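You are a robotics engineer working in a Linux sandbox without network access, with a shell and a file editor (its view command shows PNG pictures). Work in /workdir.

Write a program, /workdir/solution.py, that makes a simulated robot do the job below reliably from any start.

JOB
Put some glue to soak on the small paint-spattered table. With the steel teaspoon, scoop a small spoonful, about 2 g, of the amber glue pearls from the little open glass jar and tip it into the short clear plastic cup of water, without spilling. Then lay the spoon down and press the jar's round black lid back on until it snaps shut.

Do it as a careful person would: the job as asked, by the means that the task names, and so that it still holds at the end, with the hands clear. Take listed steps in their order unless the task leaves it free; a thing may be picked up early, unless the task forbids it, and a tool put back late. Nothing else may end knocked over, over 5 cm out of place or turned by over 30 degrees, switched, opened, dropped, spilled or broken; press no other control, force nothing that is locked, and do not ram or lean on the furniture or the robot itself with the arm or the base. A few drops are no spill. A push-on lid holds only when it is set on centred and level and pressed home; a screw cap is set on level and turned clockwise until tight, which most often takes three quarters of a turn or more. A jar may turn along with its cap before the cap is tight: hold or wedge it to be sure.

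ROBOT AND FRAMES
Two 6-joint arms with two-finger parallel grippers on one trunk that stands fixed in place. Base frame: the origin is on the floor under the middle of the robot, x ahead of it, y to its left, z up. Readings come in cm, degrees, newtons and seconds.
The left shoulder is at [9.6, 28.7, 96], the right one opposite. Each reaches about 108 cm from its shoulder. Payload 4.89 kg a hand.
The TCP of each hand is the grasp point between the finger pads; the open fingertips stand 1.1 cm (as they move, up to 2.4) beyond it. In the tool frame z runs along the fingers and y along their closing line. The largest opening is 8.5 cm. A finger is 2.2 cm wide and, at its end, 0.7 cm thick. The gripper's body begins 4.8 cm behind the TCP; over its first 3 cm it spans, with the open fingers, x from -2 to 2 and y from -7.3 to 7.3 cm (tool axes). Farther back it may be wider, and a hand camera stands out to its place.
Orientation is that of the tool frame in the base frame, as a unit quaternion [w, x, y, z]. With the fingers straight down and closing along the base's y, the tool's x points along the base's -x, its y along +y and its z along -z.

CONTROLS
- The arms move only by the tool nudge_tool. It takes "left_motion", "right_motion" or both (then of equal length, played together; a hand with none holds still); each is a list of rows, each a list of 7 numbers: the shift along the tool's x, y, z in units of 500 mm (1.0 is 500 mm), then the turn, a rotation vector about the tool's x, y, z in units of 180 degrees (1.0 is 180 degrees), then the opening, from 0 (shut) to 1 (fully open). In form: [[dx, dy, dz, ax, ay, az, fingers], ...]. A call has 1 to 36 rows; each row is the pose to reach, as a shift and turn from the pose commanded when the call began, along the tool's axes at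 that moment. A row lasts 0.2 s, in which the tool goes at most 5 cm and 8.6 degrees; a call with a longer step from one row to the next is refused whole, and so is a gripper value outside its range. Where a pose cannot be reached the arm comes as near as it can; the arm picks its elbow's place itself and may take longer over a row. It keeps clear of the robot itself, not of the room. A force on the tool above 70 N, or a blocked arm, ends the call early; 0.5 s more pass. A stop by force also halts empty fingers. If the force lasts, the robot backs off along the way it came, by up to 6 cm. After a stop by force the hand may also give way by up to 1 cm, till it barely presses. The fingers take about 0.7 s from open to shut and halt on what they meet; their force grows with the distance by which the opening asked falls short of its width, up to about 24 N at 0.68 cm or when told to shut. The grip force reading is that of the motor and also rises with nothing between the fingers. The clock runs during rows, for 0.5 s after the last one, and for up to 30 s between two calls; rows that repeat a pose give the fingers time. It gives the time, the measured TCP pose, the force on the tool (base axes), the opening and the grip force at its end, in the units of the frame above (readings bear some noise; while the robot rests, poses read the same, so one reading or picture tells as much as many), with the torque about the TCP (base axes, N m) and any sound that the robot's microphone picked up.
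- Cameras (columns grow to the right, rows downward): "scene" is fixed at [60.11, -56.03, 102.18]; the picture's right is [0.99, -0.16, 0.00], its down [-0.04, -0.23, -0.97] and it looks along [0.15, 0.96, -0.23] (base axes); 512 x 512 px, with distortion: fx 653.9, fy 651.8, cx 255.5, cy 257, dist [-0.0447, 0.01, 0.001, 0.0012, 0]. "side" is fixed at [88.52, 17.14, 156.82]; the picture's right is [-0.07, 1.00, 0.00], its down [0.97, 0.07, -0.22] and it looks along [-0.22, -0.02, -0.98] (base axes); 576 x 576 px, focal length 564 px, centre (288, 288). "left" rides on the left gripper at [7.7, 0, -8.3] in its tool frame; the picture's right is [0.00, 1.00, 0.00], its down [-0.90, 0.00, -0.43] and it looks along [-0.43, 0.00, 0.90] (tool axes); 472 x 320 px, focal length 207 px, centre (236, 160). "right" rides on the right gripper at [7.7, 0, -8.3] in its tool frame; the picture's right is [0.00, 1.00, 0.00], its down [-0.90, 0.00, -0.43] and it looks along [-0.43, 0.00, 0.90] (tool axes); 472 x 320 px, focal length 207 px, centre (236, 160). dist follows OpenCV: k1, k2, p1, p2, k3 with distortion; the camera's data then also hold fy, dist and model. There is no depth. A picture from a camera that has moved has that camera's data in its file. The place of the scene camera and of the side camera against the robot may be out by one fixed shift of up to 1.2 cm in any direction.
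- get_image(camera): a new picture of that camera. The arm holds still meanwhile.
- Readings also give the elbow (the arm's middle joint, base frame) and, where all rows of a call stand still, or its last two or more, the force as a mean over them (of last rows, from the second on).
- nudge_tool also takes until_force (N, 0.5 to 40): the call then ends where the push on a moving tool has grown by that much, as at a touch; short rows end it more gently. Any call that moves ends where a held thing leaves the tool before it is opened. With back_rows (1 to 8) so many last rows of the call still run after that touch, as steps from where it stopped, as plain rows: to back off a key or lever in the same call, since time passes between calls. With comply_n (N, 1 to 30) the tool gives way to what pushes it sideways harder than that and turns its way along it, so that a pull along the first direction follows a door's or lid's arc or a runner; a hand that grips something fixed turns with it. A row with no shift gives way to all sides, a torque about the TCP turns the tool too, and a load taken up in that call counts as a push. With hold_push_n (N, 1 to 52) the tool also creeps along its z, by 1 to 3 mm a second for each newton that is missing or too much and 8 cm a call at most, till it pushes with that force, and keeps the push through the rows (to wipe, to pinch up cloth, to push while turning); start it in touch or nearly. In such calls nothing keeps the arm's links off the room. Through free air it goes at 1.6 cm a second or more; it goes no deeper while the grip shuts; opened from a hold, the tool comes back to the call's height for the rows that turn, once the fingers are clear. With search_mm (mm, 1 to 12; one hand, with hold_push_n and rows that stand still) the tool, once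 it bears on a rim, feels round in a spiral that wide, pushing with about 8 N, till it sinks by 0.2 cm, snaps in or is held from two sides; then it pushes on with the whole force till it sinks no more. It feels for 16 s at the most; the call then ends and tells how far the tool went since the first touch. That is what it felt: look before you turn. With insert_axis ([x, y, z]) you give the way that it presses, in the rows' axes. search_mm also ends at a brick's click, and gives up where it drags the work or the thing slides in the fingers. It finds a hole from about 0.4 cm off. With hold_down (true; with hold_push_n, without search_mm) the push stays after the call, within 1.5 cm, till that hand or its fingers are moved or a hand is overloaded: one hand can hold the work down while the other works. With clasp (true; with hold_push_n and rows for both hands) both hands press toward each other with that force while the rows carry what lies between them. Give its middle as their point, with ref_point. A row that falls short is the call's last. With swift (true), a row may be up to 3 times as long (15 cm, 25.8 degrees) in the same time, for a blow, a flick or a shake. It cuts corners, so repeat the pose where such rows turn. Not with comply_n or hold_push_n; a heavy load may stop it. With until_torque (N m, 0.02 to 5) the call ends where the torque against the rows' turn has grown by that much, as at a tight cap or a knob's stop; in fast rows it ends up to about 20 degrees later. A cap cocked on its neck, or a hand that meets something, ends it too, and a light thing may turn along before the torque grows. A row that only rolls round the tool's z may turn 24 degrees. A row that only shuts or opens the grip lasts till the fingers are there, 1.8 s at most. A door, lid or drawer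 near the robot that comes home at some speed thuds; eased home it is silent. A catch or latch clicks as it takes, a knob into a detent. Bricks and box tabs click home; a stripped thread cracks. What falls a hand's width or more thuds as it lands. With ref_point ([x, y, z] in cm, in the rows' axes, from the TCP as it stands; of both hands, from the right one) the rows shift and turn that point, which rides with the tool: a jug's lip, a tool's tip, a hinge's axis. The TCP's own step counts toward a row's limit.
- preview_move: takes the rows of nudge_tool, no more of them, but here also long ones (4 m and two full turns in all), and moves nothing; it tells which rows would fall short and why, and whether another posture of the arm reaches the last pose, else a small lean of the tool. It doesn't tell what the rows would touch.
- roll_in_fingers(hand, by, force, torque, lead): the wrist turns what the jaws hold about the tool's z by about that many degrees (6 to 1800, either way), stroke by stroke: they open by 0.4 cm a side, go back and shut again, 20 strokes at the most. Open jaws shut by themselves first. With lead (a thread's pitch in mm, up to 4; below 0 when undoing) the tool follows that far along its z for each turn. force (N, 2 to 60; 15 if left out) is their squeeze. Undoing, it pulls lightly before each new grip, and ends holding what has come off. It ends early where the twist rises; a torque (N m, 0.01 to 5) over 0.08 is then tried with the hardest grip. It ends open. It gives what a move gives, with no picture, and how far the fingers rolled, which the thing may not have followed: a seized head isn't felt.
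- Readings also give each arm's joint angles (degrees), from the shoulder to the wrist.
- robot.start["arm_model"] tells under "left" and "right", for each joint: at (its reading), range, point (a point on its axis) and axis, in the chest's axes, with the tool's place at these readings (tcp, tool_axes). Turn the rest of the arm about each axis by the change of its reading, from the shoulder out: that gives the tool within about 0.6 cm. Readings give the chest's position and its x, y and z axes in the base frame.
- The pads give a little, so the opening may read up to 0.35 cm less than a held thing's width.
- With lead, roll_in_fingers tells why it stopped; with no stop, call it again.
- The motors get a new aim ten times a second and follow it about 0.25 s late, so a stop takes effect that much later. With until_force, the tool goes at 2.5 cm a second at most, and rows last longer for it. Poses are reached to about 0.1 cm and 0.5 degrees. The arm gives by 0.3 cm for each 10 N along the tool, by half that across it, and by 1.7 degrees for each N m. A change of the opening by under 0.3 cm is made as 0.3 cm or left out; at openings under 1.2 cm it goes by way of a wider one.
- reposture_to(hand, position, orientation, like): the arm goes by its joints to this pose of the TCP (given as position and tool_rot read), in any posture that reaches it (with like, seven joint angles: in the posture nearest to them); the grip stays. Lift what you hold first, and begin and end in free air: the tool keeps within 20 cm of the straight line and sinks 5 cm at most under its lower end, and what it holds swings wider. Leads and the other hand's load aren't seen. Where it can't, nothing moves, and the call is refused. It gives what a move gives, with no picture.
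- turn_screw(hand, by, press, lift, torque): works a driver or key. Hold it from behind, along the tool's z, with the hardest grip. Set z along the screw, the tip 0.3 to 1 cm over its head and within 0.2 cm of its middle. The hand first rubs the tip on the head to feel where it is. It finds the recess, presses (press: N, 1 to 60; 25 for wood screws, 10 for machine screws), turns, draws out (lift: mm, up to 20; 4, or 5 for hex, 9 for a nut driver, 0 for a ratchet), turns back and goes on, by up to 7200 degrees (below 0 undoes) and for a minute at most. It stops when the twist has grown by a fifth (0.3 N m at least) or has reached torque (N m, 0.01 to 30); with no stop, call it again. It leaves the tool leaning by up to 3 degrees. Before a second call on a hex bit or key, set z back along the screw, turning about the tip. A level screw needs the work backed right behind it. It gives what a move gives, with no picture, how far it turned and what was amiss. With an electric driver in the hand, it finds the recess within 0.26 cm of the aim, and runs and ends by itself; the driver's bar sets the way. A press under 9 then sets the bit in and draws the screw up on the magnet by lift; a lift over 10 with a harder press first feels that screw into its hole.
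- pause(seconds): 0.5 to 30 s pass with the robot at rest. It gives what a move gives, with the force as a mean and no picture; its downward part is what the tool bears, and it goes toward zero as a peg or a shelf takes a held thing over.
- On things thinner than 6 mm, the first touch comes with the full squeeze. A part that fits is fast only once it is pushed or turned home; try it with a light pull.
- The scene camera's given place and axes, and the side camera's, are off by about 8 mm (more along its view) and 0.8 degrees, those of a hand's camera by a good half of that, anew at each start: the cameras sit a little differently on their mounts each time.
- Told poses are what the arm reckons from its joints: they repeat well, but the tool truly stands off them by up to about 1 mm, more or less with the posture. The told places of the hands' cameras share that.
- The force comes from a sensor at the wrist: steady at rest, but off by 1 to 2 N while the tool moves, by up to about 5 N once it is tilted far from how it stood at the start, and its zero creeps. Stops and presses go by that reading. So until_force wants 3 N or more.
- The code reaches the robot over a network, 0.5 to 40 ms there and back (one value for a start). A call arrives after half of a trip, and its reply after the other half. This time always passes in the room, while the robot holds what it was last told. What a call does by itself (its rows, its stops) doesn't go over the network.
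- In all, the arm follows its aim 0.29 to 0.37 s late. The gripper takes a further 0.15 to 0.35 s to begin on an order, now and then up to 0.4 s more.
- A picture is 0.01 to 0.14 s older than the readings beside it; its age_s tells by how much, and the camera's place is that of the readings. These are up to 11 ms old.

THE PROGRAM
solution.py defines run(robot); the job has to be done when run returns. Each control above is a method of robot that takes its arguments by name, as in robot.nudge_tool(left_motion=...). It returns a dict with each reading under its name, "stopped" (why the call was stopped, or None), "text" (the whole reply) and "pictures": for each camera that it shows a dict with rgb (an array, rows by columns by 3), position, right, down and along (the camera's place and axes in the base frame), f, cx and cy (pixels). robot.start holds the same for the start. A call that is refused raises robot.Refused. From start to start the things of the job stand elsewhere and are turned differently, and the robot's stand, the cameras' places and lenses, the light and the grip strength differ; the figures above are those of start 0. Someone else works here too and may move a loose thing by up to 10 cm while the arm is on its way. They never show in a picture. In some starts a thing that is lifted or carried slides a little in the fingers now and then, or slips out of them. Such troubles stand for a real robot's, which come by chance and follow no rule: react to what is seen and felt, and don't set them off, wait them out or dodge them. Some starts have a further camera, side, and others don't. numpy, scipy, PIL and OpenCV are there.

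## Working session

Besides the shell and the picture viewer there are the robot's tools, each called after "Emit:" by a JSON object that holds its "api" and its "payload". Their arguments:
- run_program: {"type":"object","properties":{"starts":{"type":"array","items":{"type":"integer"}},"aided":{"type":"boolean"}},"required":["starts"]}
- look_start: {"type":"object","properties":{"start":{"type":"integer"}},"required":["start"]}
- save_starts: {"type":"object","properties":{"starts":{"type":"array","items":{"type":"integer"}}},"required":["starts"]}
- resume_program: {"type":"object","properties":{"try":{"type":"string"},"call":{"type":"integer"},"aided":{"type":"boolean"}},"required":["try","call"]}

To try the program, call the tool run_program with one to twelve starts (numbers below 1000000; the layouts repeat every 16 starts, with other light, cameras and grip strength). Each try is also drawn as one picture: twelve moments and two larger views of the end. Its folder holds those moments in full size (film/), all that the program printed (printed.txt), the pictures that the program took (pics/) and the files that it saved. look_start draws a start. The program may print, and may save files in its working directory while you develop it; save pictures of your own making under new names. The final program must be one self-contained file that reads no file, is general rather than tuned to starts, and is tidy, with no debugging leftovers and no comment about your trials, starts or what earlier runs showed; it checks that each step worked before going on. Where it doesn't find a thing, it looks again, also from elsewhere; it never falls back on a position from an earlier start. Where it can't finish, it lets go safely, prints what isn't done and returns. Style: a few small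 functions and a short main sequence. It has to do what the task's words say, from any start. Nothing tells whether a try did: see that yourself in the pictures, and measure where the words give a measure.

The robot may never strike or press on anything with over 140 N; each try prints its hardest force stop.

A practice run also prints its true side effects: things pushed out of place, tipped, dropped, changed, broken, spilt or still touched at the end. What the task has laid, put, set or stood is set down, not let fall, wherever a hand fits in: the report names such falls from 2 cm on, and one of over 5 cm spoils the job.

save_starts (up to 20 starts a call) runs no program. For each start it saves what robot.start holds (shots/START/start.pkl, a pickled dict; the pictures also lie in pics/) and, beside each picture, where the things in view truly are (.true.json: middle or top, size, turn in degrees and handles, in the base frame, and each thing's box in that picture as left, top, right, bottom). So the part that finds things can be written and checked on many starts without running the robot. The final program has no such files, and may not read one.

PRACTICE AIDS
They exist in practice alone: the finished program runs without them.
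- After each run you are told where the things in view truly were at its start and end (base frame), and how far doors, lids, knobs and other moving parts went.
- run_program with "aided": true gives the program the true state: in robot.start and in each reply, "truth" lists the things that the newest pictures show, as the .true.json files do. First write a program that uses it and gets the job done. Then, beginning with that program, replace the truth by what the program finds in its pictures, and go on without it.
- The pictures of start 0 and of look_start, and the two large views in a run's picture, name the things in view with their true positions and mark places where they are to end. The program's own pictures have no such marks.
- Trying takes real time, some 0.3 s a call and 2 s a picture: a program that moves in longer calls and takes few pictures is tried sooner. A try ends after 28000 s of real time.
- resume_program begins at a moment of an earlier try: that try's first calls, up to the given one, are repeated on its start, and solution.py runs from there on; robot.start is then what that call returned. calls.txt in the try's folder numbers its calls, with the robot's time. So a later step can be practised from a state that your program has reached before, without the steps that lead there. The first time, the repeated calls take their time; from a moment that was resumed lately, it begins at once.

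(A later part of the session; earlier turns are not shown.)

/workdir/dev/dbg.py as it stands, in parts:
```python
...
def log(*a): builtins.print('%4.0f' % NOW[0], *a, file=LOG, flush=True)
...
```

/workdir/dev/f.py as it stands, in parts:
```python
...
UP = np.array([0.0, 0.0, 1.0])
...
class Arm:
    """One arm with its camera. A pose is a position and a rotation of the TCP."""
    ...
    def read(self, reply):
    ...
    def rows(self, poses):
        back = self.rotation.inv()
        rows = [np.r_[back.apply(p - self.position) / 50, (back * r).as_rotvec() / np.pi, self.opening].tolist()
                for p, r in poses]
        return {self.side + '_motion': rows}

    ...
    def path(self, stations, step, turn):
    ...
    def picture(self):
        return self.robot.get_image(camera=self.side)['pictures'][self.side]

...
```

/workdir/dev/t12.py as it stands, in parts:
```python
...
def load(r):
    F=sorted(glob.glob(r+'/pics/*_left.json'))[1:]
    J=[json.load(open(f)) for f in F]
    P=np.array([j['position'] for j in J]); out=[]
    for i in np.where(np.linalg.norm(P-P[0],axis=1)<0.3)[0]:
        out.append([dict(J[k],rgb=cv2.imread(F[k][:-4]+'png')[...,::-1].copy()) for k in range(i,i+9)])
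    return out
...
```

Emit:
{"api": "run_program", "payload": {"starts": [99,100,101,102,103,104,105,106,107,108,109,110]}}

```text
start 99: the program ran to its end; ended at 311 s after 199 calls; force stops 0; side effects: none; picture: runs/054_start99/film.png
truly, at the start (base frame, cm): teaspoon middle [82.9, 35.5, 67.1], turned -161.0 degrees; glue pearls jar middle [67.5, 20.9, 68.5], turned -59.0 degrees; plastic water cup middle [68.0, 11.0, 69.9], turned -90.0 degrees; paint rag middle [68.3, 45.6, 67.9], its own corners [[60.0, 44.1, 65.7], [73.7, 41.1, 66.4], [76.0, 46.0, 66.4], [63.0, 49.4, 66.1]], 36% lying open; pale lily slat middle [59.1, 65.9, 98.1], turned 0.0 degrees; grape slat middle [67.9, 65.9, 98.0], turned 0.0 degrees; square-headed lily slat middle [50.6, 65.9, 98.2], turned 0.0 degrees; rinsing mug middle [76.0, 52.4, 69.6], turned 135.0 degrees; coppered lily slat middle [42.5, 65.9, 97.9], turned 0.0 degrees; plastic palette middle [79.3, 37.0, 66.2], turned -90.0 degrees; water lily slat middle [34.5, 65.9, 97.9], turned 0.0 degrees; fine brush middle [98.0, 37.3, 84.9], turned 77.0 degrees; picture card middle [98.8, 41.8, 84.5], turned -90.0 degrees; glue pearls lid middle [83.0, 19.0, 66.6], turned -90.0 degrees; laurel slat middle [26.8, 65.8, 97.6], turned 0.0 degrees; wicker basket middle [99.2, 41.1, 79.2], turned -88.0 degrees
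truly, at the end (base frame, cm): teaspoon middle [82.9, 35.5, 67.1], turned -161.0 degrees; glue pearls jar middle [67.8, 20.8, 68.5], turned -59.0 degrees; plastic water cup middle [68.0, 11.0, 69.9], turned -90.0 degrees; plastic palette middle [79.4, 37.0, 66.2], turned -90.0 degrees; glue pearls lid middle [67.8, 20.8, 70.8], turned -130.0 degrees; paint rag middle [68.3, 45.6, 67.9], its own corners [[60.0, 44.1, 65.7], [73.7, 41.1, 66.4], [76.0, 46.0, 66.4], [63.0, 49.4, 66.1]], 36% lying open; rinsing mug middle [76.0, 52.4, 69.6], turned 135.0 degrees; fine brush middle [98.0, 37.3, 84.9], turned 77.0 degrees; dark blue pot lid middle [99.6, 33.3, 73.6], turned -92.0 degrees; fine brush middle [90.9, 17.7, 66.2], turned 94.0 degrees; picture card middle [98.8, 41.8, 84.5], turned -90.0 degrees; red pot lid middle [99.6, 39.2, 73.6], turned -89.0 degrees; dark blue paint pot middle [99.6, 33.3, 70.6], turned -92.0 degrees; wicker basket middle [99.2, 41.1, 79.2], turned -88.0 degrees; green earth pot lid middle [99.6, 25.6, 73.6], turned -88.0 degrees; red paint pot middle [99.6, 39.2, 70.6], turned -89.0 degrees
About 2.0 g of pearls tipped into the cup.

start 100: the program ran to its end; ended at 213 s after 133 calls; force stops 0; side effects: none; picture: runs/054_start100/film.png
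truly, at the start (base frame, cm): teaspoon middle [78.8, 36.0, 67.0], turned 18.0 degrees; glue pearls jar middle [71.7, 22.8, 68.5], turned 72.0 degrees; plastic water cup middle [73.4, 12.7, 69.9], turned -173.0 degrees; pale lily slat middle [64.1, 65.9, 98.1], turned 0.0 degrees; square-headed lily slat middle [55.6, 65.9, 98.2], turned 0.0 degrees; grape slat middle [72.9, 65.9, 98.0], turned 0.0 degrees; paint rag middle [73.3, 45.6, 67.9], its own corners [[65.0, 44.1, 65.7], [78.7, 41.1, 66.4], [81.0, 46.0, 66.4], [68.0, 49.4, 66.1]], 36% lying open; coppered lily slat middle [47.5, 65.9, 97.9], turned 0.0 degrees; rinsing mug middle [81.0, 52.4, 69.6], turned 135.0 degrees; water lily slat middle [39.5, 65.9, 97.9], turned 0.0 degrees; plastic palette middle [84.3, 37.0, 66.2], turned -90.0 degrees; laurel slat middle [31.8, 65.8, 97.6], turned 0.0 degrees; silvered olive slat middle [24.0, 65.8, 97.5], turned 0.0 degrees; picture card middle [103.8, 41.8, 84.5], turned -90.0 degrees; fine brush middle [103.0, 37.3, 84.9], turned 77.0 degrees; wicker basket middle [104.2, 41.1, 79.2], turned -88.0 degrees
truly, at the end (base frame, cm): teaspoon middle [76.9, 35.3, 67.0], turned 19.0 degrees; glue pearls jar middle [71.8, 22.8, 68.5], turned 73.0 degrees; plastic water cup middle [73.4, 12.7, 69.9], turned -173.0 degrees; glue pearls lid middle [71.8, 22.8, 70.8], turned -115.0 degrees; paint rag middle [73.4, 45.6, 67.9], its own corners [[65.0, 44.0, 65.7], [78.7, 41.2, 66.4], [81.0, 46.0, 66.4], [68.0, 49.4, 66.1]], 36% lying open; plastic palette middle [84.5, 37.1, 66.2], turned -90.0 degrees; rinsing mug middle [81.0, 52.4, 69.6], turned 135.0 degrees; fine brush middle [103.0, 37.3, 84.9], turned 77.0 degrees; fine brush middle [95.9, 17.7, 66.2],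 turned 94.0 degrees; dark blue pot lid middle [104.6, 33.3, 73.6], turned -92.0 degrees; picture card middle [103.8, 41.8, 84.5], turned -90.0 degrees; wicker basket middle [104.2, 41.1, 79.2], turned -88.0 degrees; dark blue paint pot middle [104.6, 33.3, 70.6], turned -92.0 degrees; green earth pot lid middle [104.6, 25.6, 73.6], turned -88.0 degrees; red paint pot middle [104.6, 39.2, 70.6], turned -89.0 degrees; green earth paint pot middle [104.6, 25.6, 70.6], turned -88.0 degrees
About 2.2 g of pearls tipped into the cup.

start 101: the program ran to its end; ended at 423 s after 279 calls; force stops 0; side effects: none; picture: runs/054_start101/film.png
truly, at the start (base frame, cm): teaspoon middle [88.0, 32.6, 67.1], turned 159.0 degrees; glue pearls jar middle [77.4, 21.5, 68.5], turned 31.0 degrees; plastic water cup middle [73.0, 11.0, 69.9], turned -90.0 degrees; square-headed lily slat middle [55.6, 65.9, 98.2], turned 0.0 degrees; coppered lily slat middle [47.4, 65.9, 97.9], turned 0.0 degrees; pale lily slat middle [64.1, 65.9, 98.1], turned 0.0 degrees; water lily slat middle [39.5, 65.9, 97.9], turned 0.0 degrees; grape slat middle [72.9, 65.9, 98.0], turned 0.0 degrees; paint rag middle [73.3, 45.6, 67.9], its own corners [[65.0, 44.1, 65.7], [78.7, 41.1, 66.4], [81.0, 46.0, 66.4], [68.0, 49.4, 66.1]], 36% lying open; rinsing mug middle [81.0, 52.4, 69.6], turned 135.0 degrees
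truly, at the end (base frame, cm): teaspoon middle [88.1, 32.6, 67.1], turned 159.0 degrees; glue pearls jar middle [77.4, 21.5, 68.5], turned 31.0 degrees; plastic water cup middle [73.0, 11.0, 69.9], turned -90.0 degrees; glue pearls lid middle [77.4, 21.5, 70.8], turned -80.0 degrees; plastic palette middle [84.4, 37.0, 66.2], turned -90.0 degrees; paint rag middle [73.3, 45.6, 67.9], its own corners [[65.0, 44.1, 65.7], [78.7, 41.1, 66.4], [81.0, 46.0, 66.4], [68.0, 49.4, 66.1]], 36% lying open; rinsing mug middle [81.0, 52.4, 69.6], turned 135.0 degrees; fine brush middle [95.9, 17.7, 66.2], turned 94.0 degrees; fine brush middle [103.0, 37.3, 84.9], turned 77.0 degrees; fine brush middle [97.8, 15.4, 66.4], turned 87.0 degrees; green earth paint pot middle [104.6, 25.6, 70.6], turned -88.0 degrees; picture card middle [103.8, 41.8, 84.5], turned -90.0 degrees; wicker basket middle [104.2, 41.2, 79.2], turned -88.0 degrees; violet pot lid middle [104.6, 19.7, 73.6], turned -91.0 degrees; fine brush middle [99.3, 14.9, 66.3], turned 87.0 degrees; violet paint pot middle [104.6, 19.7, 70.6], turned -91.0 degrees
About 2.0 g of pearls tipped into the cup.

start 102: the program ran to its end; ended at 236 s after 146 calls; force stops 0; side effects: none; picture: runs/054_start102/film.png
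truly, at the start (base frame, cm): teaspoon middle [75.6, 31.9, 67.1], turned 1.0 degrees; glue pearls jar middle [72.0, 21.3, 68.5], turned 1.0 degrees; plastic water cup middle [65.8, 10.2, 69.9], turned 55.0 degrees; square-headed lily slat middle [50.6, 65.9, 98.2], turned 0.0 degrees; coppered lily slat middle [42.5, 65.9, 97.9], turned 0.0 degrees; pale lily slat middle [59.1, 65.9, 98.1], turned 0.0 degrees; water lily slat middle [34.5, 65.9, 97.9], turned 0.0 degrees; grape slat middle [67.9, 65.9, 98.0], turned 0.0 degrees; paint rag middle [68.3, 45.6, 67.9], its own corners [[60.0, 44.1, 65.7], [73.7, 41.1, 66.4], [76.0, 46.0, 66.4], [63.0, 49.4, 66.1]], 36% lying open; rinsing mug middle [76.0, 52.4, 69.6], turned 135.0 degrees; plastic palette middle [79.3, 37.0, 66.2], turned -90.0 degrees
truly, at the end (base frame, cm): teaspoon middle [75.4, 31.9, 67.1], turned -6.0 degrees; glue pearls jar middle [72.0, 21.3, 68.5], turned 1.0 degrees; plastic water cup middle [65.8, 10.2, 69.9], turned 55.0 degrees; glue pearls lid middle [72.0, 21.3, 70.8], turned -84.0 degrees; plastic palette middle [79.3, 36.9, 66.2], turned -90.0 degrees; paint rag middle [68.3, 45.6, 67.9], its own corners [[60.0, 44.1, 65.7], [73.7, 41.1, 66.4], [76.0, 46.0, 66.4], [63.0, 49.4, 66.1]], 36% lying open; rinsing mug middle [76.0, 52.4, 69.6], turned 135.0 degrees; fine brush middle [90.9, 17.7, 66.2], turned 94.0 degrees; fine brush middle [98.0, 37.3, 84.9], turned 77.0 degrees; fine brush middle [92.8, 15.4, 66.4], turned 87.0 degrees; dark blue pot lid middle [99.6, 33.3, 73.6], turned -92.0 degrees; green earth pot lid middle [99.6, 25.6, 73.6], turned -88.0 degrees; dark blue paint pot middle [99.6, 33.3, 70.6], turned -92.0 degrees; green earth paint pot middle [99.6,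 25.6, 70.6], turned -88.0 degrees; fine brush middle [94.3, 14.9, 66.3], turned 87.0 degrees; picture card middle [98.8, 41.8, 84.5], turned -90.0 degrees
About 1.9 g of pearls tipped into the cup.

start 103: the program ran to its end; ended at 303 s after 179 calls; force stops 0; side effects: none; picture: runs/054_start103/film.png
truly, at the start (base frame, cm): teaspoon middle [83.9, 32.2, 67.1], turned 11.0 degrees; glue pearls jar middle [78.3, 21.8, 68.5], turned 117.0 degrees; plastic water cup middle [71.0, 10.8, 69.9], turned 34.0 degrees; pale lily slat middle [64.1, 65.9, 98.1], turned 0.0 degrees; square-headed lily slat middle [55.6, 65.9, 98.2], turned 0.0 degrees; grape slat middle [72.9, 65.9, 98.0], turned 0.0 degrees; coppered lily slat middle [47.5, 65.9, 97.9], turned 0.0 degrees; paint rag middle [73.3, 45.6, 67.9], its own corners [[65.0, 44.1, 65.7], [78.7, 41.1, 66.4], [81.0, 46.0, 66.4], [68.0, 49.4, 66.1]], 36% lying open; water lily slat middle [39.5, 65.9, 97.9], turned 0.0 degrees; rinsing mug middle [81.0, 52.4, 69.6], turned 135.0 degrees; laurel slat middle [31.8, 65.8, 97.6], turned 0.0 degrees; plastic palette middle [84.3, 37.0, 66.2], turned -90.0 degrees; picture card middle [103.8, 41.8, 84.5], turned -90.0 degrees; fine brush middle [103.0, 37.3, 84.9], turned 77.0 degrees; chrome maulstick middle [93.0, -1.2, 59.1], turned -90.0 degrees; round painted panel middle [113.0, -11.6, 82.0], turned -90.0 degrees
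truly, at the end (base frame, cm): teaspoon middle [83.9, 32.3, 67.1], turned 10.0 degrees; glue pearls jar middle [77.9, 21.7, 68.5], turned 118.0 degrees; plastic water cup middle [71.0, 10.8, 69.9], turned 34.0 degrees; glue pearls lid middle [77.9, 21.7, 70.8], turned -89.0 degrees; plastic palette middle [84.4, 37.0, 66.2], turned -90.0 degrees; paint rag middle [73.3, 45.6, 67.9], its own corners [[65.0, 44.1, 65.7], [78.7, 41.1, 66.4], [81.0, 46.0, 66.4], [68.0, 49.4, 66.1]], 36% lying open; rinsing mug middle [81.0, 52.4, 69.6], turned 135.0 degrees; fine brush middle [95.9, 17.7, 66.2], turned 94.0 degrees; fine brush middle [103.0, 37.3, 84.9], turned 77.0 degrees; dark blue pot lid middle [104.6, 33.3, 73.6], turned -92.0 degrees; green earth pot lid middle [104.6, 25.6, 73.6], turned -88.0 degrees; fine brush middle [97.8, 15.4, 66.4], turned 87.0 degrees; dark blue paint pot middle [104.6, 33.3, 70.6], turned -92.0 degrees; green earth paint pot middle [104.6, 25.6, 70.6], turned -88.0 degrees; picture card middle [103.8, 41.8, 84.5], turned -90.0 degrees; wicker basket middle [104.2, 41.1, 79.2], turned -88.0 degrees
About 1.8 g of pearls tipped into the cup.

start 104: the program ran to its end; ended at 524 s after 325 calls; force stops 0; side effects: none; picture: runs/054_start104/film.png
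truly, at the start (base frame, cm): teaspoon middle [84.0, 34.5, 67.2], turned 51.0 degrees; glue pearls jar middle [70.0, 22.0, 68.5], turned -90.0 degrees; plastic water cup middle [70.5, 13.3, 69.9], turned -91.0 degrees; pale lily slat middle [59.1, 65.9, 98.1], turned 0.0 degrees; square-headed lily slat middle [50.6, 65.9, 98.2], turned 0.0 degrees; grape slat middle [67.9, 65.9, 98.0], turned 0.0 degrees; coppered lily slat middle [42.4, 65.9, 97.9], turned 0.0 degrees; water lily slat middle [34.5, 65.9, 97.9], turned 0.0 degrees; paint rag middle [68.3, 45.6, 67.9], its own corners [[60.0, 44.1, 65.7], [73.7, 41.1, 66.4], [76.0, 46.0, 66.4], [63.0, 49.4, 66.1]], 36% lying open; rinsing mug middle [76.0, 52.4, 69.6], turned 135.0 degrees; laurel slat middle [26.8, 65.8, 97.6], turned 0.0 degrees; plastic palette middle [79.3, 37.0, 66.2], turned -90.0 degrees; glue pearls lid middle [83.0, 19.0, 66.6], turned -90.0 degrees; silvered olive slat middle [19.0, 65.8, 97.5], turned 0.0 degrees; fine brush middle [98.0, 37.3, 84.9], turned 77.0 degrees; picture card middle [98.8, 41.8, 84.5], turned -90.0 degrees
truly, at the end (base frame, cm): teaspoon middle [83.9, 34.7, 67.2], turned 51.0 degrees; glue pearls jar middle [70.0, 22.0, 68.5], turned -90.0 degrees; plastic water cup middle [70.5, 13.3, 69.9], turned -91.0 degrees; glue pearls lid middle [70.0, 22.0, 70.8], turned -135.0 degrees; plastic palette middle [79.9, 36.5, 66.2], turned -90.0 degrees; paint rag middle [68.4, 45.4, 67.9], its own corners [[60.1, 43.2, 65.7], [73.8, 41.1, 66.3], [76.0, 46.0, 66.4], [63.0, 49.4, 66.1]], 37% lying open; rinsing mug middle [76.0, 52.4, 69.6], turned 135.0 degrees; fine brush middle [98.0, 37.3, 84.9], turned 77.0 degrees; fine brush middle [90.9, 17.7, 66.2], turned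 94.0 degrees; dark blue pot lid middle [99.6, 33.3, 73.6], turned -92.0 degrees; red pot lid middle [99.6, 39.2, 73.6], turned -89.0 degrees; picture card middle [98.8, 41.8, 84.5], turned -90.0 degrees; green earth pot lid middle [99.6, 25.6, 73.6], turned -88.0 degrees; dark blue paint pot middle [99.6, 33.3, 70.6], turned -92.0 degrees; wicker basket middle [99.2, 41.2, 79.2], turned -88.0 degrees; red paint pot middle [99.6, 39.2, 70.6], turned -89.0 degrees
About 2.2 g of pearls tipped into the cup.

start 105: the program ran to its end; ended at 253 s after 149 calls; force stops 0; side effects: none; picture: runs/054_start105/film.png
truly, at the start (base frame, cm): teaspoon middle [88.1, 32.9, 67.1], turned -132.0 degrees; glue pearls jar middle [75.0, 22.0, 68.5], turned -90.0 degrees; plastic water cup middle [75.7, 11.1, 69.9], turned -141.0 degrees; pale lily slat middle [64.1, 65.9, 98.1], turned 0.0 degrees; grape slat middle [72.9, 65.9, 98.0], turned 0.0 degrees; square-headed lily slat middle [55.6, 65.9, 98.2], turned 0.0 degrees; paint rag middle [73.3, 45.6, 67.9], its own corners [[65.0, 44.1, 65.7], [78.7, 41.1, 66.4], [81.0, 46.0, 66.4], [68.0, 49.4, 66.1]], 36% lying open; rinsing mug middle [81.0, 52.4, 69.6], turned 135.0 degrees; water lily slat middle [39.5, 65.9, 97.9], turned 0.0 degrees; plastic palette middle [84.3, 37.0, 66.2], turned -90.0 degrees; fine brush middle [103.0, 37.3, 84.9], turned 77.0 degrees; picture card middle [103.8, 41.8, 84.5], turned -90.0 degrees; wicker basket middle [104.2, 41.1, 79.2], turned -88.0 degrees; glue pearls lid middle [88.0, 19.0, 66.6], turned -90.0 degrees
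truly, at the end (base frame, cm): teaspoon middle [88.2, 32.9, 67.1], turned -131.0 degrees; glue pearls jar middle [75.0, 22.2, 68.5], turned -82.0 degrees; plastic water cup middle [75.7, 11.1, 69.9], turned -141.0 degrees; glue pearls lid middle [75.0, 22.2, 70.8], turned -125.0 degrees; plastic palette middle [84.4, 37.0, 66.2], turned -90.0 degrees; paint rag middle [73.3, 45.6, 67.9], its own corners [[65.0, 44.0, 65.7], [78.7, 41.1, 66.4], [81.0, 46.0, 66.4], [68.0, 49.4, 66.1]], 36% lying open; rinsing mug middle [81.0, 52.4, 69.6], turned 135.0 degrees; fine brush middle [95.9, 17.7, 66.2], turned 94.0 degrees; fine brush middle [103.0, 37.3, 84.9], turned 77.0 degrees; dark blue pot lid middle [104.6, 33.3, 73.6], turned -92.0 degrees; green earth pot lid middle [104.6, 25.6, 73.6], turned -88.0 degrees; dark blue paint pot middle [104.6, 33.3, 70.6], turned -92.0 degrees; fine brush middle [97.8, 15.4, 66.4], turned 87.0 degrees; green earth paint pot middle [104.6, 25.6, 70.6], turned -88.0 degrees; picture card middle [103.8, 41.8, 84.5], turned -90.0 degrees; wicker basket middle [104.2, 41.1, 79.2], turned -88.0 degrees
About 2.4 g of pearls tipped into the cup.

start 106: the program ran to its end; ended at 419 s after 261 calls; force stops 0; side effects: none; picture: runs/054_start106/film.png
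truly, at the start (base frame, cm): teaspoon middle [80.5, 37.1, 67.1], turned 99.0 degrees; glue pearls jar middle [70.0, 22.0, 68.5], turned -90.0 degrees; plastic water cup middle [72.6, 11.6, 69.9], turned -32.0 degrees; pale lily slat middle [59.1, 65.9, 98.1], turned 0.0 degrees; square-headed lily slat middle [50.6, 65.9, 98.2], turned 0.0 degrees; paint rag middle [68.3, 45.6, 67.9], its own corners [[60.0, 44.1, 65.7], [73.7, 41.1, 66.4], [76.0, 46.0, 66.4], [63.0, 49.4, 66.1]], 36% lying open; grape slat middle [67.9, 65.9, 98.0], turned 0.0 degrees; coppered lily slat middle [42.5, 65.9, 97.9], turned 0.0 degrees; rinsing mug middle [76.0, 52.4, 69.6], turned 135.0 degrees; water lily slat middle [34.5, 65.9, 97.9], turned 0.0 degrees; plastic palette middle [79.3, 37.0, 66.2], turned -90.0 degrees; laurel slat middle [26.8, 65.8, 97.6], turned 0.0 degrees; picture card middle [98.8, 41.8, 84.5], turned -90.0 degrees; glue pearls lid middle [83.0, 19.0, 66.6], turned -90.0 degrees; wicker basket middle [99.2, 41.1, 79.2], turned -88.0 degrees; silvered olive slat middle [19.0, 65.8, 97.5], turned 0.0 degrees
truly, at the end (base frame, cm): teaspoon middle [80.6, 36.3, 67.1], turned 98.0 degrees; glue pearls jar middle [70.2, 22.0, 68.5], turned -90.0 degrees; plastic water cup middle [72.6, 11.6, 69.9], turned -32.0 degrees; plastic palette middle [79.4, 37.0, 66.2], turned -90.0 degrees; glue pearls lid middle [70.2, 22.0, 70.8], turned -115.0 degrees; paint rag middle [68.3, 45.6, 67.9], its own corners [[60.0, 44.0, 65.7], [73.7, 41.1, 66.4], [76.0, 46.0, 66.4], [63.0, 49.4, 66.1]], 36% lying open; rinsing mug middle [76.0, 52.4, 69.6], turned 135.0 degrees; picture card middle [98.8, 41.8, 84.5], turned -90.0 degrees; wicker basket middle [99.2, 41.1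, 79.2], turned -88.0 degrees; dark blue paint pot middle [99.6, 33.3, 70.6], turned -92.0 degrees; red paint pot middle [99.6, 39.2, 70.6], turned -89.0 degrees; fine brush middle [90.9, 17.7, 66.2], turned 94.0 degrees; white paint pot middle [99.6, 45.2, 70.6], turned -91.0 degrees; fine brush middle [92.8, 15.4, 66.4], turned 87.0 degrees; raw sienna pot lid middle [99.6, 51.1, 73.6], turned -88.0 degrees; raw sienna paint pot middle [99.6, 51.1, 70.6], turned -88.0 degrees
About 2.2 g of pearls tipped into the cup.

start 107: the program ran to its end; ended at 284 s after 168 calls; force stops 0; side effects: none; picture: runs/054_start107/film.png
truly, at the start (base frame, cm): teaspoon middle [94.4, 38.7, 67.1], turned -13.0 degrees; glue pearls jar middle [90.0, 9.7, 68.5], turned 21.0 degrees; plastic water cup middle [76.1, 12.7, 69.9], turned 4.0 degrees; square-headed lily slat middle [60.6, 65.9, 98.2], turned 0.0 degrees; pale lily slat middle [69.1, 65.9, 98.1], turned 0.0 degrees; coppered lily slat middle [52.5, 65.9, 97.9], turned 0.0 degrees; grape slat middle [77.9, 65.9, 98.0], turned 0.0 degrees; water lily slat middle [44.5, 65.9, 97.9], turned 0.0 degrees; laurel slat middle [36.8, 65.8, 97.6], turned 0.0 degrees; paint rag middle [78.3, 45.6, 67.9], its own corners [[70.0, 44.1, 65.7], [83.7, 41.1, 66.4], [86.0, 46.0, 66.4], [73.0, 49.4, 66.1]], 36% lying open; silvered olive slat middle [29.0, 65.8, 97.5], turned 0.0 degrees; rinsing mug middle [86.0, 52.4, 69.6], turned 135.0 degrees; olive slat middle [21.3, 65.8, 97.5], turned 0.0 degrees; plastic palette middle [89.3, 37.0, 66.2], turned -90.0 degrees
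truly, at the end (base frame, cm): teaspoon middle [94.5, 38.8, 67.1], turned -13.0 degrees; glue pearls jar middle [90.1, 9.5, 68.5], turned 21.0 degrees; plastic water cup middle [76.1, 12.7, 69.9], turned 4.0 degrees; plastic palette middle [89.4, 36.9, 66.2], turned -90.0 degrees; paint rag middle [78.3, 45.6, 67.9], its own corners [[70.0, 44.1, 65.7], [83.6, 41.1, 66.4], [86.0, 46.0, 66.4], [73.0, 49.4, 66.1]], 36% lying open; rinsing mug middle [86.0, 52.4, 69.6], turned 135.0 degrees; fine brush middle [108.0, 37.3, 84.9], turned 77.0 degrees; picture card middle [108.8, 41.8, 84.5], turned -90.0 degrees; dark blue pot lid middle [109.6, 33.3, 73.6], turned -92.0 degrees; wicker basket middle [109.2, 41.1, 79.2], turned -88.0 degrees; red paint pot middle [109.6, 39.2, 70.6], turned -89.0 degrees; dark blue paint pot middle [109.6, 33.3, 70.6], turned -92.0 degrees; white paint pot middle [109.6, 45.2, 70.6], turned -91.0 degrees; green earth pot lid middle [109.6, 25.6, 73.6], turned -88.0 degrees; fine brush middle [100.9, 17.7, 66.2], turned 94.0 degrees; green earth paint pot middle [109.6, 25.6, 70.6], turned -88.0 degrees
About 1.7 g of pearls tipped into the cup.

start 108: the program ran to its end; ended at 236 s after 131 calls; force stops 0; side effects: none; picture: runs/054_start108/film.png
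truly, at the start (base frame, cm): teaspoon middle [88.4, 36.6, 67.1], turned 56.0 degrees; glue pearls jar middle [70.3, 22.6, 68.5], turned -30.0 degrees; plastic water cup middle [74.4, 11.2, 69.9], turned -74.0 degrees; pale lily slat middle [64.1, 65.9, 98.1], turned 0.0 degrees; square-headed lily slat middle [55.6, 65.9, 98.2], turned 0.0 degrees; paint rag middle [73.3, 45.6, 67.9], its own corners [[65.0, 44.1, 65.7], [78.7, 41.1, 66.4], [81.0, 46.0, 66.4], [68.0, 49.4, 66.1]], 36% lying open; coppered lily slat middle [47.5, 65.9, 97.9], turned 0.0 degrees; grape slat middle [72.9, 65.9, 98.0], turned 0.0 degrees; water lily slat middle [39.5, 65.9, 97.9], turned 0.0 degrees; rinsing mug middle [81.0, 52.4, 69.6], turned 135.0 degrees; plastic palette middle [84.3, 37.0, 66.2], turned -90.0 degrees; laurel slat middle [31.8, 65.8, 97.6], turned 0.0 degrees; glue pearls lid middle [88.0, 19.0, 66.6], turned -90.0 degrees; fine brush middle [103.0, 37.3, 84.9], turned 77.0 degrees
truly, at the end (base frame, cm): teaspoon middle [88.5, 36.6, 67.1], turned 55.0 degrees; glue pearls jar middle [70.2, 22.4, 68.5], turned -30.0 degrees; plastic water cup middle [74.4, 11.2, 69.9], turned -74.0 degrees; plastic palette middle [84.4, 36.9, 66.2], turned -90.0 degrees; paint rag middle [73.3, 45.6, 67.9], its own corners [[65.0, 44.0, 65.7], [78.7, 41.1, 66.4], [81.0, 46.0, 66.4], [68.0, 49.4, 66.1]], 36% lying open; glue pearls lid middle [70.2, 22.4, 70.8], turned -100.0 degrees; rinsing mug middle [81.0, 52.4, 69.6], turned 135.0 degrees; fine brush middle [103.0, 37.3, 84.9], turned 77.0 degrees; dark blue pot lid middle [104.6, 33.3, 73.6], turned -92.0 degrees; picture card middle [103.8, 41.8, 84.5], turned -90.0 degrees; red pot lid middle [104.6, 39.2, 73.6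], turned -89.0 degrees; fine brush middle [95.9, 17.7, 66.2], turned 94.0 degrees; wicker basket middle [104.2, 41.1, 79.2], turned -88.0 degrees; dark blue paint pot middle [104.6, 33.3, 70.6], turned -92.0 degrees; red paint pot middle [104.6, 39.2, 70.6], turned -89.0 degrees; green earth pot lid middle [104.6, 25.6, 73.6], turned -88.0 degrees
About 2.1 g of pearls tipped into the cup.

start 109: the program ran to its end; ended at 951 s after 609 calls; force stops 0; side effects: none; picture: runs/054_start109/film.png
truly, at the start (base frame, cm): teaspoon middle [88.8, 40.4, 67.1], turned -9.0 degrees; glue pearls jar middle [72.8, 23.4, 68.5], turned 175.0 degrees; plastic water cup middle [77.6, 10.5, 69.9], turned -102.0 degrees; square-headed lily slat middle [55.6, 65.9, 98.2], turned 0.0 degrees; coppered lily slat middle [47.4, 65.9, 97.9], turned 0.0 degrees; pale lily slat middle [64.1, 65.9, 98.1], turned 0.0 degrees; water lily slat middle [39.5, 65.9, 97.9], turned 0.0 degrees; grape slat middle [72.9, 65.9, 98.0], turned 0.0 degrees; laurel slat middle [31.8, 65.8, 97.6], turned 0.0 degrees; paint rag middle [73.3, 45.6, 67.9], its own corners [[65.0, 44.1, 65.7], [78.7, 41.1, 66.4], [81.0, 46.0, 66.4], [68.0, 49.4, 66.1]], 36% lying open; silvered olive slat middle [24.0, 65.8, 97.5], turned 0.0 degrees; rinsing mug middle [81.0, 52.4, 69.6], turned 135.0 degrees; plastic palette middle [84.3, 37.0, 66.2], turned -90.0 degrees; bead string middle [19.7, 61.9, 65.7]
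truly, at the end (base frame, cm): teaspoon middle [88.2, 40.7, 67.1], turned -10.0 degrees; glue pearls jar middle [72.8, 23.4, 68.5], turned 175.0 degrees; plastic water cup middle [77.6, 10.5, 69.9], turned -102.0 degrees; plastic palette middle [84.5, 36.8, 66.2], turned -90.0 degrees; paint rag middle [72.9, 44.4, 67.3], its own corners [[63.7, 36.5, 65.3], [78.5, 36.8, 66.4], [81.2, 46.3, 66.5], [67.9, 49.3, 66.1]], 57% lying open; rinsing mug middle [80.9, 53.0, 69.6], turned 136.0 degrees; glue pearls lid middle [72.8, 23.4, 70.8], turned -85.0 degrees; fine brush middle [103.0, 37.3, 84.9], turned 77.0 degrees; picture card middle [103.8, 41.8, 84.5], turned -90.0 degrees; red pot lid middle [104.6, 39.2, 73.6], turned -89.0 degrees; wicker basket middle [104.2, 41.2, 79.2], turned -88.0 degrees; dark blue pot lid middle [104.6, 33.3, 73.6], turned -92.0 degrees; red paint pot middle [104.6, 39.2, 70.6], turned -89.0 degrees; dark blue paint pot middle [104.6, 33.3, 70.6], turned -92.0 degrees; white paint pot middle [104.6, 45.2, 70.6], turned -91.0 degrees; raw sienna pot lid middle [104.6, 51.1, 73.6], turned -88.0 degrees
About 1.6 g of pearls tipped into the cup.

start 110: the program ran to its end; ended at 493 s after 312 calls; force stops 0; side effects: none; picture: runs/054_start110/film.png
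truly, at the start (base frame, cm): teaspoon middle [85.0, 39.0, 67.1], turned 10.0 degrees; glue pearls jar middle [72.6, 28.1, 68.5], turned 164.0 degrees; plastic water cup middle [80.8, 14.5, 69.9], turned -80.0 degrees; square-headed lily slat middle [55.6, 70.9, 98.2], turned 0.0 degrees; coppered lily slat middle [47.5, 70.9, 97.9], turned 0.0 degrees; pale lily slat middle [64.1, 70.9, 98.1], turned 0.0 degrees; water lily slat middle [39.5, 70.9, 97.9], turned 0.0 degrees; grape slat middle [72.9, 70.9, 98.0], turned 0.0 degrees; laurel slat middle [31.8, 70.8, 97.6], turned 0.0 degrees; paint rag middle [73.4, 50.6, 67.9], its own corners [[65.0, 49.1, 65.7], [78.7, 46.1, 66.4], [81.0, 51.0, 66.4], [68.0, 54.4, 66.1]], 36% lying open; rinsing mug middle [81.0, 57.4, 69.6], turned 135.0 degrees; plastic palette middle [84.3, 42.0, 66.2], turned -90.0 degrees
truly, at the end (base frame, cm): teaspoon middle [85.0, 38.9, 67.1], turned 17.0 degrees; glue pearls jar middle [72.4, 28.2, 68.5], turned 165.0 degrees; plastic water cup middle [80.8, 14.5, 69.9], turned -80.0 degrees; glue pearls lid middle [72.4, 28.2, 70.8], turned -89.0 degrees; plastic palette middle [84.6, 42.0, 66.2], turned -90.0 degrees; paint rag middle [73.4, 50.6, 67.9], its own corners [[65.1, 49.0, 65.7], [78.7, 46.2, 66.4], [81.0, 51.0, 66.4], [68.0, 54.4, 66.1]], 36% lying open; rinsing mug middle [81.0, 57.4, 69.6], turned 135.0 degrees; fine brush middle [103.0, 42.3, 84.9], turned 77.0 degrees; fine brush middle [95.9, 22.7, 66.2], turned 94.0 degrees; dark blue pot lid middle [104.6, 38.3, 73.6], turned -92.0 degrees; green earth pot lid middle [104.6, 30.6, 73.6], turned -88.0 degrees; red pot lid middle [104.6, 44.2, 73.6], turned -89.0 degrees; dark blue paint pot middle [104.6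, 38.3, 70.6], turned -92.0 degrees; picture card middle [103.8, 46.8, 84.5], turned -90.0 degrees; wicker basket middle [104.2, 46.1, 79.2], turned -88.0 degrees; green earth paint pot middle [104.6, 30.6, 70.6], turned -88.0 degrees
About 2.3 g of pearls tipped into the cup.
```

View /workdir/runs/054_start109/film.png

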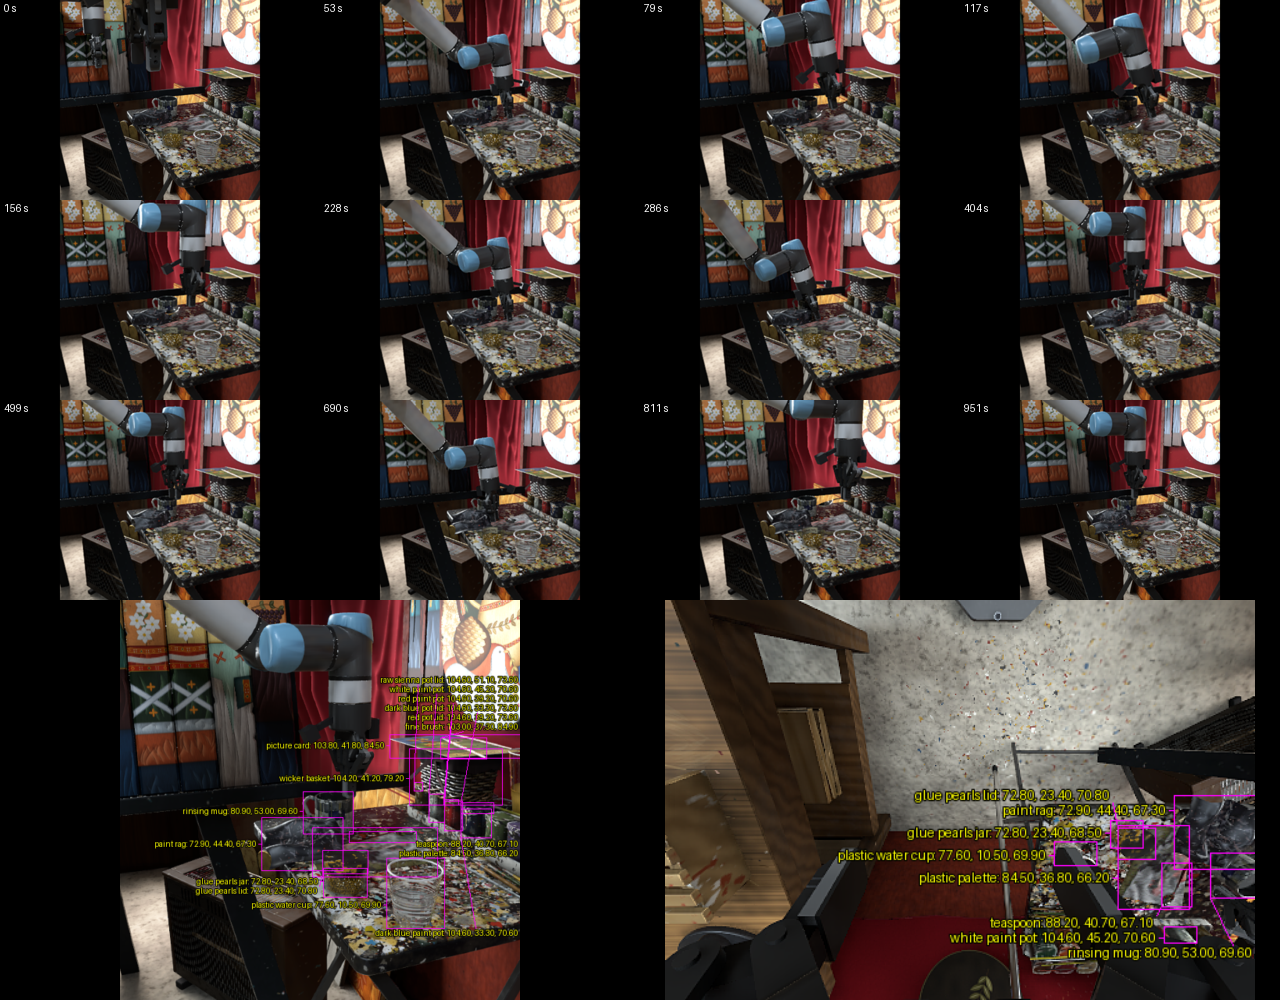

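```bash
cd /workdir && cat > dev/trace.py <<'E'
import sys,glob,json,numpy as np
r=sys.argv[1]
F=sorted(glob.glob(r+'/pics/*_left.json'))[1:]
T=[l.split()[1] for l in open(r+'/calls.txt') if 'get_image' in l]
out=[]; last=None
for f,t in zip(F,T):
    j=json.load(open(f)); a,rt,d=[np.array(j[k]) for k in ('along','right','down')]
    z=.9*a-.43*d; x=-.43*a-.9*d; p=np.array(j['position'])-7.7*x+8.3*z
    if last is None or np.linalg.norm(p-last)>2: out.append('%s@%s(%.0f,%.0f,%.0f h%.0f)'%(f.split('/')[-1][:3],t.split('.')[0],p[0],p[1],p[2]-66,np.degrees(np.arctan2(x[1],x[0]))%360))
    last=p
print(' '.join(out))
E
python dev/trace.py runs/054_start109
```

```text
003@4(72,27,26 h180) 006@7(80,34,23 h250) 008@9(88,38,24 h270) 010@12(82,40,24 h180) 013@14(84,28,23 h180) 015@17(86,28,24 h95) 018@19(78,20,22 h110) 020@22(70,22,22 h180) 022@24(76,26,20 h180) 031@49(84,41,12 h350) 033@50(85,41,7 h350) 046@71(81,18,18 h180) 049@72(77,17,15 h180) 051@74(77,31,15 h180) 055@77(79,24,14 h180) 069@99(80,24,11 h180) 101@142(79,24,14 h180) 108@146(81,18,18 h180) 110@148(77,17,15 h180) 112@149(77,31,15 h180) 116@152(79,24,15 h180) 128@174(80,24,12 h180) 149@203(79,24,15 h180) 159@217(83,40,12 h349) 177@243(72,27,26 h180) 179@246(80,34,23 h250) 181@247(88,38,24 h270) 183@251(82,40,24 h180) 186@252(84,28,23 h180) 188@256(86,28,24 h95) 190@257(78,20,22 h110) 192@260(70,22,22 h181) 194@262(76,26,20 h180) 202@278(83,41,12 h349) 204@279(85,41,7 h348) 211@289(83,41,12 h348) 213@290(85,41,7 h349) 227@312(72,27,26 h180) 229@316(80,34,23 h250) 231@317(88,38,24 h270) 234@320(82,40,24 h180) 236@322(84,28,23 h180) 238@326(86,28,24 h95) 240@327(78,20,22 h110) 242@330(70,22,22 h180) 244@332(76,26,20 h180) 252@348(81,42,12 h349) 254@349(83,42,7 h347) 260@358(81,42,12 h345) 263@359(83,42,7 h347) 273@377(72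,27,26 h180) 276@380(80,34,23 h250) 278@382(88,38,24 h270) 280@385(82,40,24 h180) 282@387(84,28,23 h180) 284@390(86,28,24 h95) 286@392(78,20,22 h110) 288@395(70,22,22 h180) 290@397(76,26,20 h180) 298@411(81,42,12 h349) 300@412(83,42,7 h347) 306@421(81,42,12 h345) 308@422(83,42,7 h347) 319@440(72,27,26 h180) 321@443(80,34,23 h250) 323@445(88,38,24 h270) 326@448(82,40,24 h180) 328@450(84,28,23 h180) 330@453(86,28,24 h95) 332@455(78,20,22 h110) 334@458(70,22,22 h180) 336@460(76,26,20 h180) 344@474(81,42,12 h349) 346@476(83,42,7 h347) 352@484(81,42,12 h345) 354@486(83,42,7 h347) 365@504(72,27,26 h180) 367@507(80,34,23 h250) 369@508(88,38,24 h270) 371@512(82,40,24 h180) 373@513(84,28,23 h180) 375@517(86,28,24 h95) 377@519(78,20,22 h110) 379@522(70,22,22 h180) 381@523(76,26,20 h180) 389@538(81,42,12 h348) 391@539(83,42,7 h347) 397@548(81,42,12 h345) 399@550(83,42,7 h347) 413@572(72,27,26 h180) 415@576(80,34,23 h250) 417@577(88,38,24 h270) 419@580(82,40,24 h180) 421@583(84,28,23 h180) 423@586(86,28,24 h95) 426@588(78,20,22 h110) 428@591(70,22,22 h180) 430@593(76,26,20 h180) 436@609(79,42,12 h315) 438@610(80,42,7 h316) 444@618(79,42,12 h315) 447@619(81,42,7 h315) 459@641(72,27,26 h180) 461@644(80,34,23 h250) 463@645(88,38,24 h270) 465@649(82,40,24 h180) 467@650(84,28,23 h180) 470@654(86,28,24 h95) 472@655(78,20,22 h110) 474@658(70,22,22 h180) 476@660(76,26,20 h180) 482@673(78,43,12 h316) 484@675(80,42,7 h318) 490@683(78,43,12 h317) 492@684(80,42,7 h318) 502@703(81,18,18 h180) 504@705(77,17,15 h180) 506@707(77,31,15 h180) 518@729(83,41,12 h349) 524@740(72,27,26 h181) 526@743(80,34,23 h250) 528@744(88,38,24 h270) 530@748(82,40,24 h180) 532@751(84,28,23 h180) 534@755(86,28,24 h95) 536@757(78,20,22 h110) 538@760(70,22,22 h180) 540@762(76,26,20 h180) 550@779(84,42,12 h4) 552@780(85,42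,7 h2) 558@789(84,42,12 h2) 560@791(85,42,7 h2) 571@811(81,18,18 h180) 573@813(77,17,15 h180) 575@814(77,31,15 h180) 579@818(79,24,14 h180) 589@839(80,24,11 h181) 597@848(83,11,15 h181) 617@879(83,40,12 h349) 632@903(90,19,11 h180) 640@915(88,19,2 h180) 644@919(80,19,12 h180) 646@921(80,24,12 h180) 648@922(80,29,12 h180) 650@924(73,24,11 h180)
```

```bash
cd /workdir && python - <<'E'
import cv2,numpy as np,glob
ims=[]
for n in (33,159,202,204,211,213,252,254,263,308,399,438):
    im=cv2.imread('runs/054_start109/pics/%03d_left.png'%n); cv2.putText(im,str(n),(3,18),0,.6,(0,255,255),2); ims.append(im)
cv2.imwrite('v.png',np.vstack([np.hstack(ims[i:i+3]) for i in range(0,12,3)]))
E
awk '$2>200 && $2<425' runs/054_start109/calls.txt | awk '{printf "%s@%s%s ", $1,$2,substr($4,1,1)}'; ls runs/054_start109/film
```

```text
123@202.2n 124@203.4n 125@203.5g 126@204.9n 127@204.9g 128@206.2n 129@206.2g 130@208.8n 131@214.2n 132@215.8n 133@217.1n 134@217.1g 135@218.5n 136@218.5g 137@219.8n 138@219.8g 139@222.9n 140@225.4n 141@227.6n 142@229.3n 143@231.9n 144@231.9g 145@237.5n 146@238.7n 147@239.9n 148@241.2n 149@243.0n 150@243.0g 151@246.0n 152@246.1g 153@247.5n 154@247.5g 155@250.9n 156@251.0g 157@252.6n 158@252.6g 159@256.1n 160@256.1g 161@257.7n 162@257.8g 163@260.8n 164@260.8g 165@262.9n 166@262.9g 167@270.5n 168@270.5p 169@270.6p 170@276.0n 171@276.8n 172@278.2n 173@278.3g 174@279.6n 175@279.6g 176@282.0n 177@283.6n 178@285.7n 179@287.6n 180@289.0n 181@289.0g 182@290.3n 183@290.3g 184@292.1n 185@293.9n 186@294.9n 187@297.1n 188@298.8n 189@300.4n 190@302.0n 191@307.4n 192@308.6n 193@309.9n 194@311.1n 195@312.9n 196@312.9g 197@316.0n 198@316.0g 199@317.5n 200@317.5g 201@320.9n 202@320.9g 203@322.6n 204@322.6g 205@326.0n 206@326.0g 207@327.7n 208@327.7g 209@330.7n 210@330.8g 211@332.8n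 212@332.8g 213@340.4n 214@340.4p 215@340.4p 216@345.8n 217@346.7n 218@348.1n 219@348.1g 220@349.5n 221@349.5g 222@351.8n 223@353.5n 224@355.1n 225@357.0n 226@358.2n 227@358.2g 228@359.5n 229@359.6g 230@361.3n 231@362.4n 232@364.1n 233@366.7n 234@372.1n 235@373.2n 236@374.6n 237@375.8n 238@377.7n 239@377.7g 240@380.5n 241@380.5g 242@382.0n 243@382.0g 244@385.4n 245@385.5g 246@387.1n 247@387.1g 248@390.6n 249@390.6g 250@392.2n 251@392.2g 252@395.3n 253@395.3g 254@397.1n 255@397.2g 256@403.8n 257@403.8p 258@403.8p 259@409.3n 260@410.1n 261@411.5n 262@411.5g 263@412.9n 264@412.9g 265@415.0n 266@416.4n 267@418.2n 268@420.1n 269@421.3n 270@421.3g 271@422.6n 272@422.7g 273@424.4n 00_0s.png
01_53s.png
02_79s.png
03_117s.png
04_156s.png
05_228s.png
06_286s.png
07_404s.png
08_499s.png
09_690s.png
10_811s.png
11_951s.png
```

View /workdir/v.png

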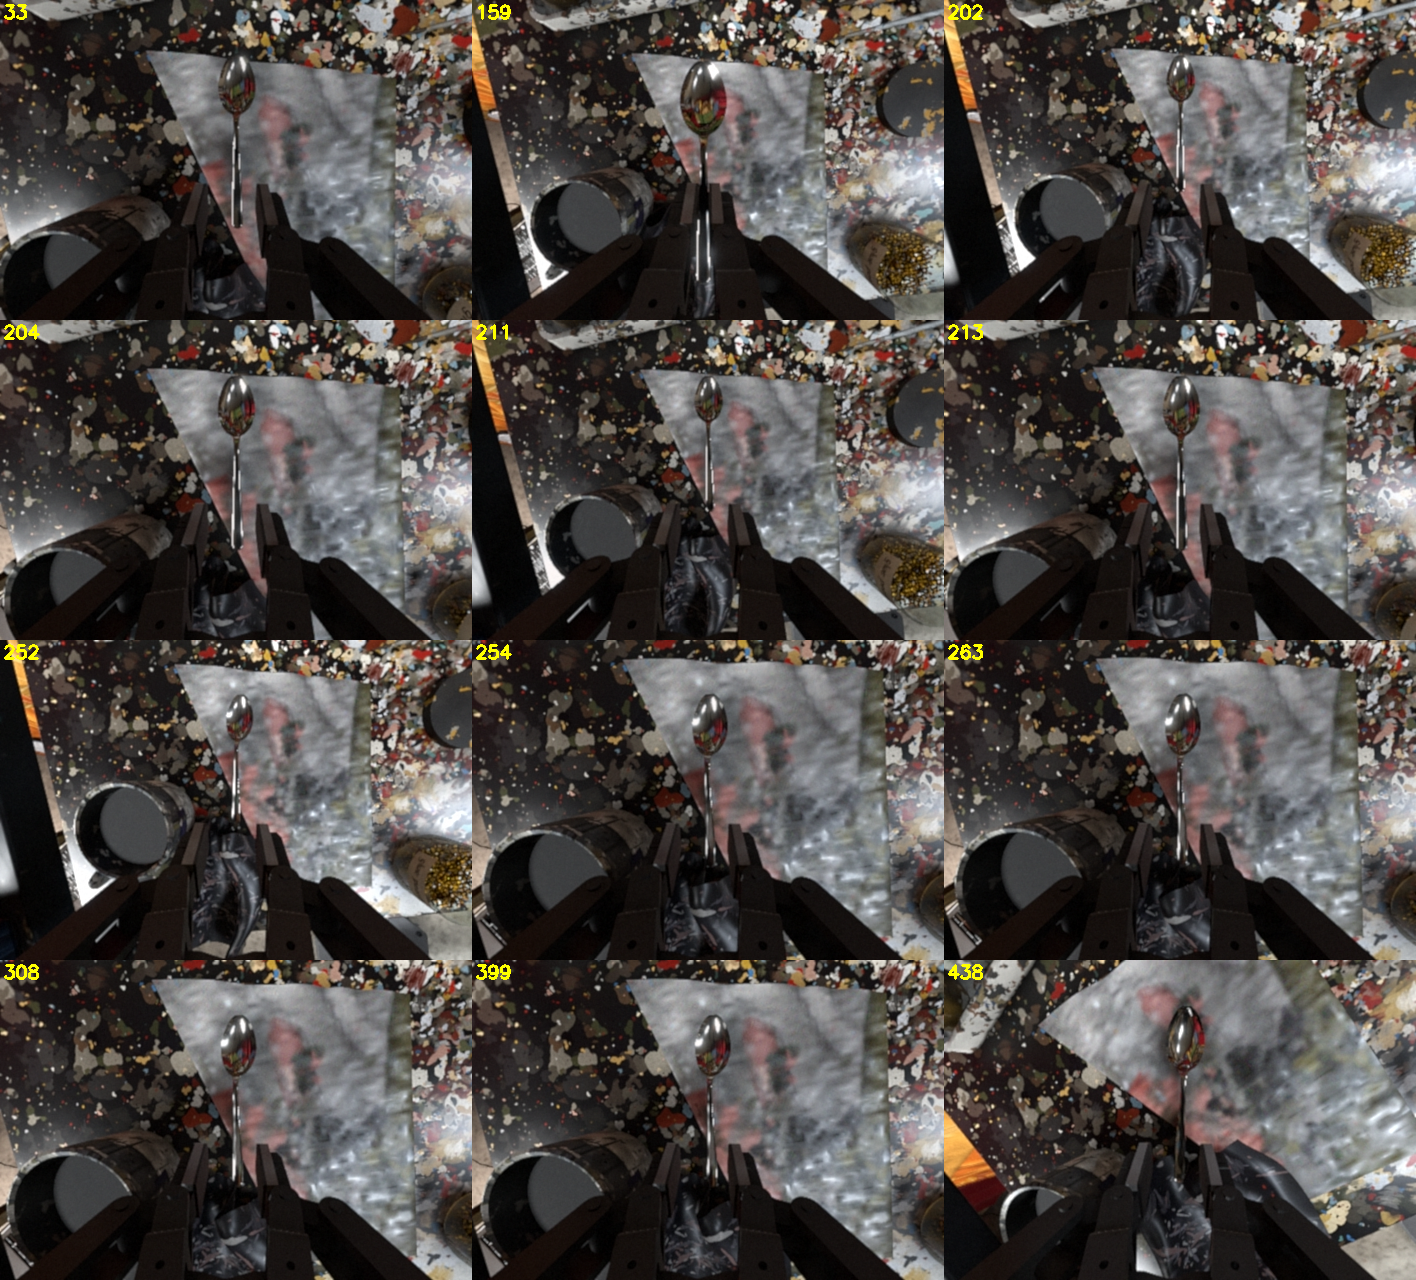

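```bash
cd /workdir && cat > dev/e25.py <<'E'

def run(robot):
    arm = Arm(robot, 'left'); arm.opening = 0.35
    def show(r, tag):
        log(tag, r['left_position'], 'F', r['left_contact_force'], 'T', r['left_wrist_torque'], 'w', r['left_width'], r['stopped'])
    show(robot.start, 'start'); log(np.round(arm.rotation.as_matrix(), 2))
    t = robot.get_image(camera='left')['truth']; t = t['things'] if isinstance(t, dict) else t
    for s in t:
        if any(k in s['name'] for k in ('spoon', 'mug', 'rag', 'palette')): log({k: v for k, v in s.items() if k != 'box'})
    r = robot.nudge_tool(**arm.rows(list(arm.path([(arm.position - 2 * UP, arm.rotation)], .3, 5))), until_force=4); arm.read(r); show(r, 'feel')
    show(robot.pause(seconds=1), 'pause')
    cv2.imwrite('a.png', robot.get_image(camera='scene')['pictures']['scene']['rgb'][..., ::-1])
    cv2.imwrite('b.png', arm.picture()['rgb'][..., ::-1])
E
cat dev/f.py dev/dbg.py dev/e25.py > solution.py
```

```text
(no output)
```

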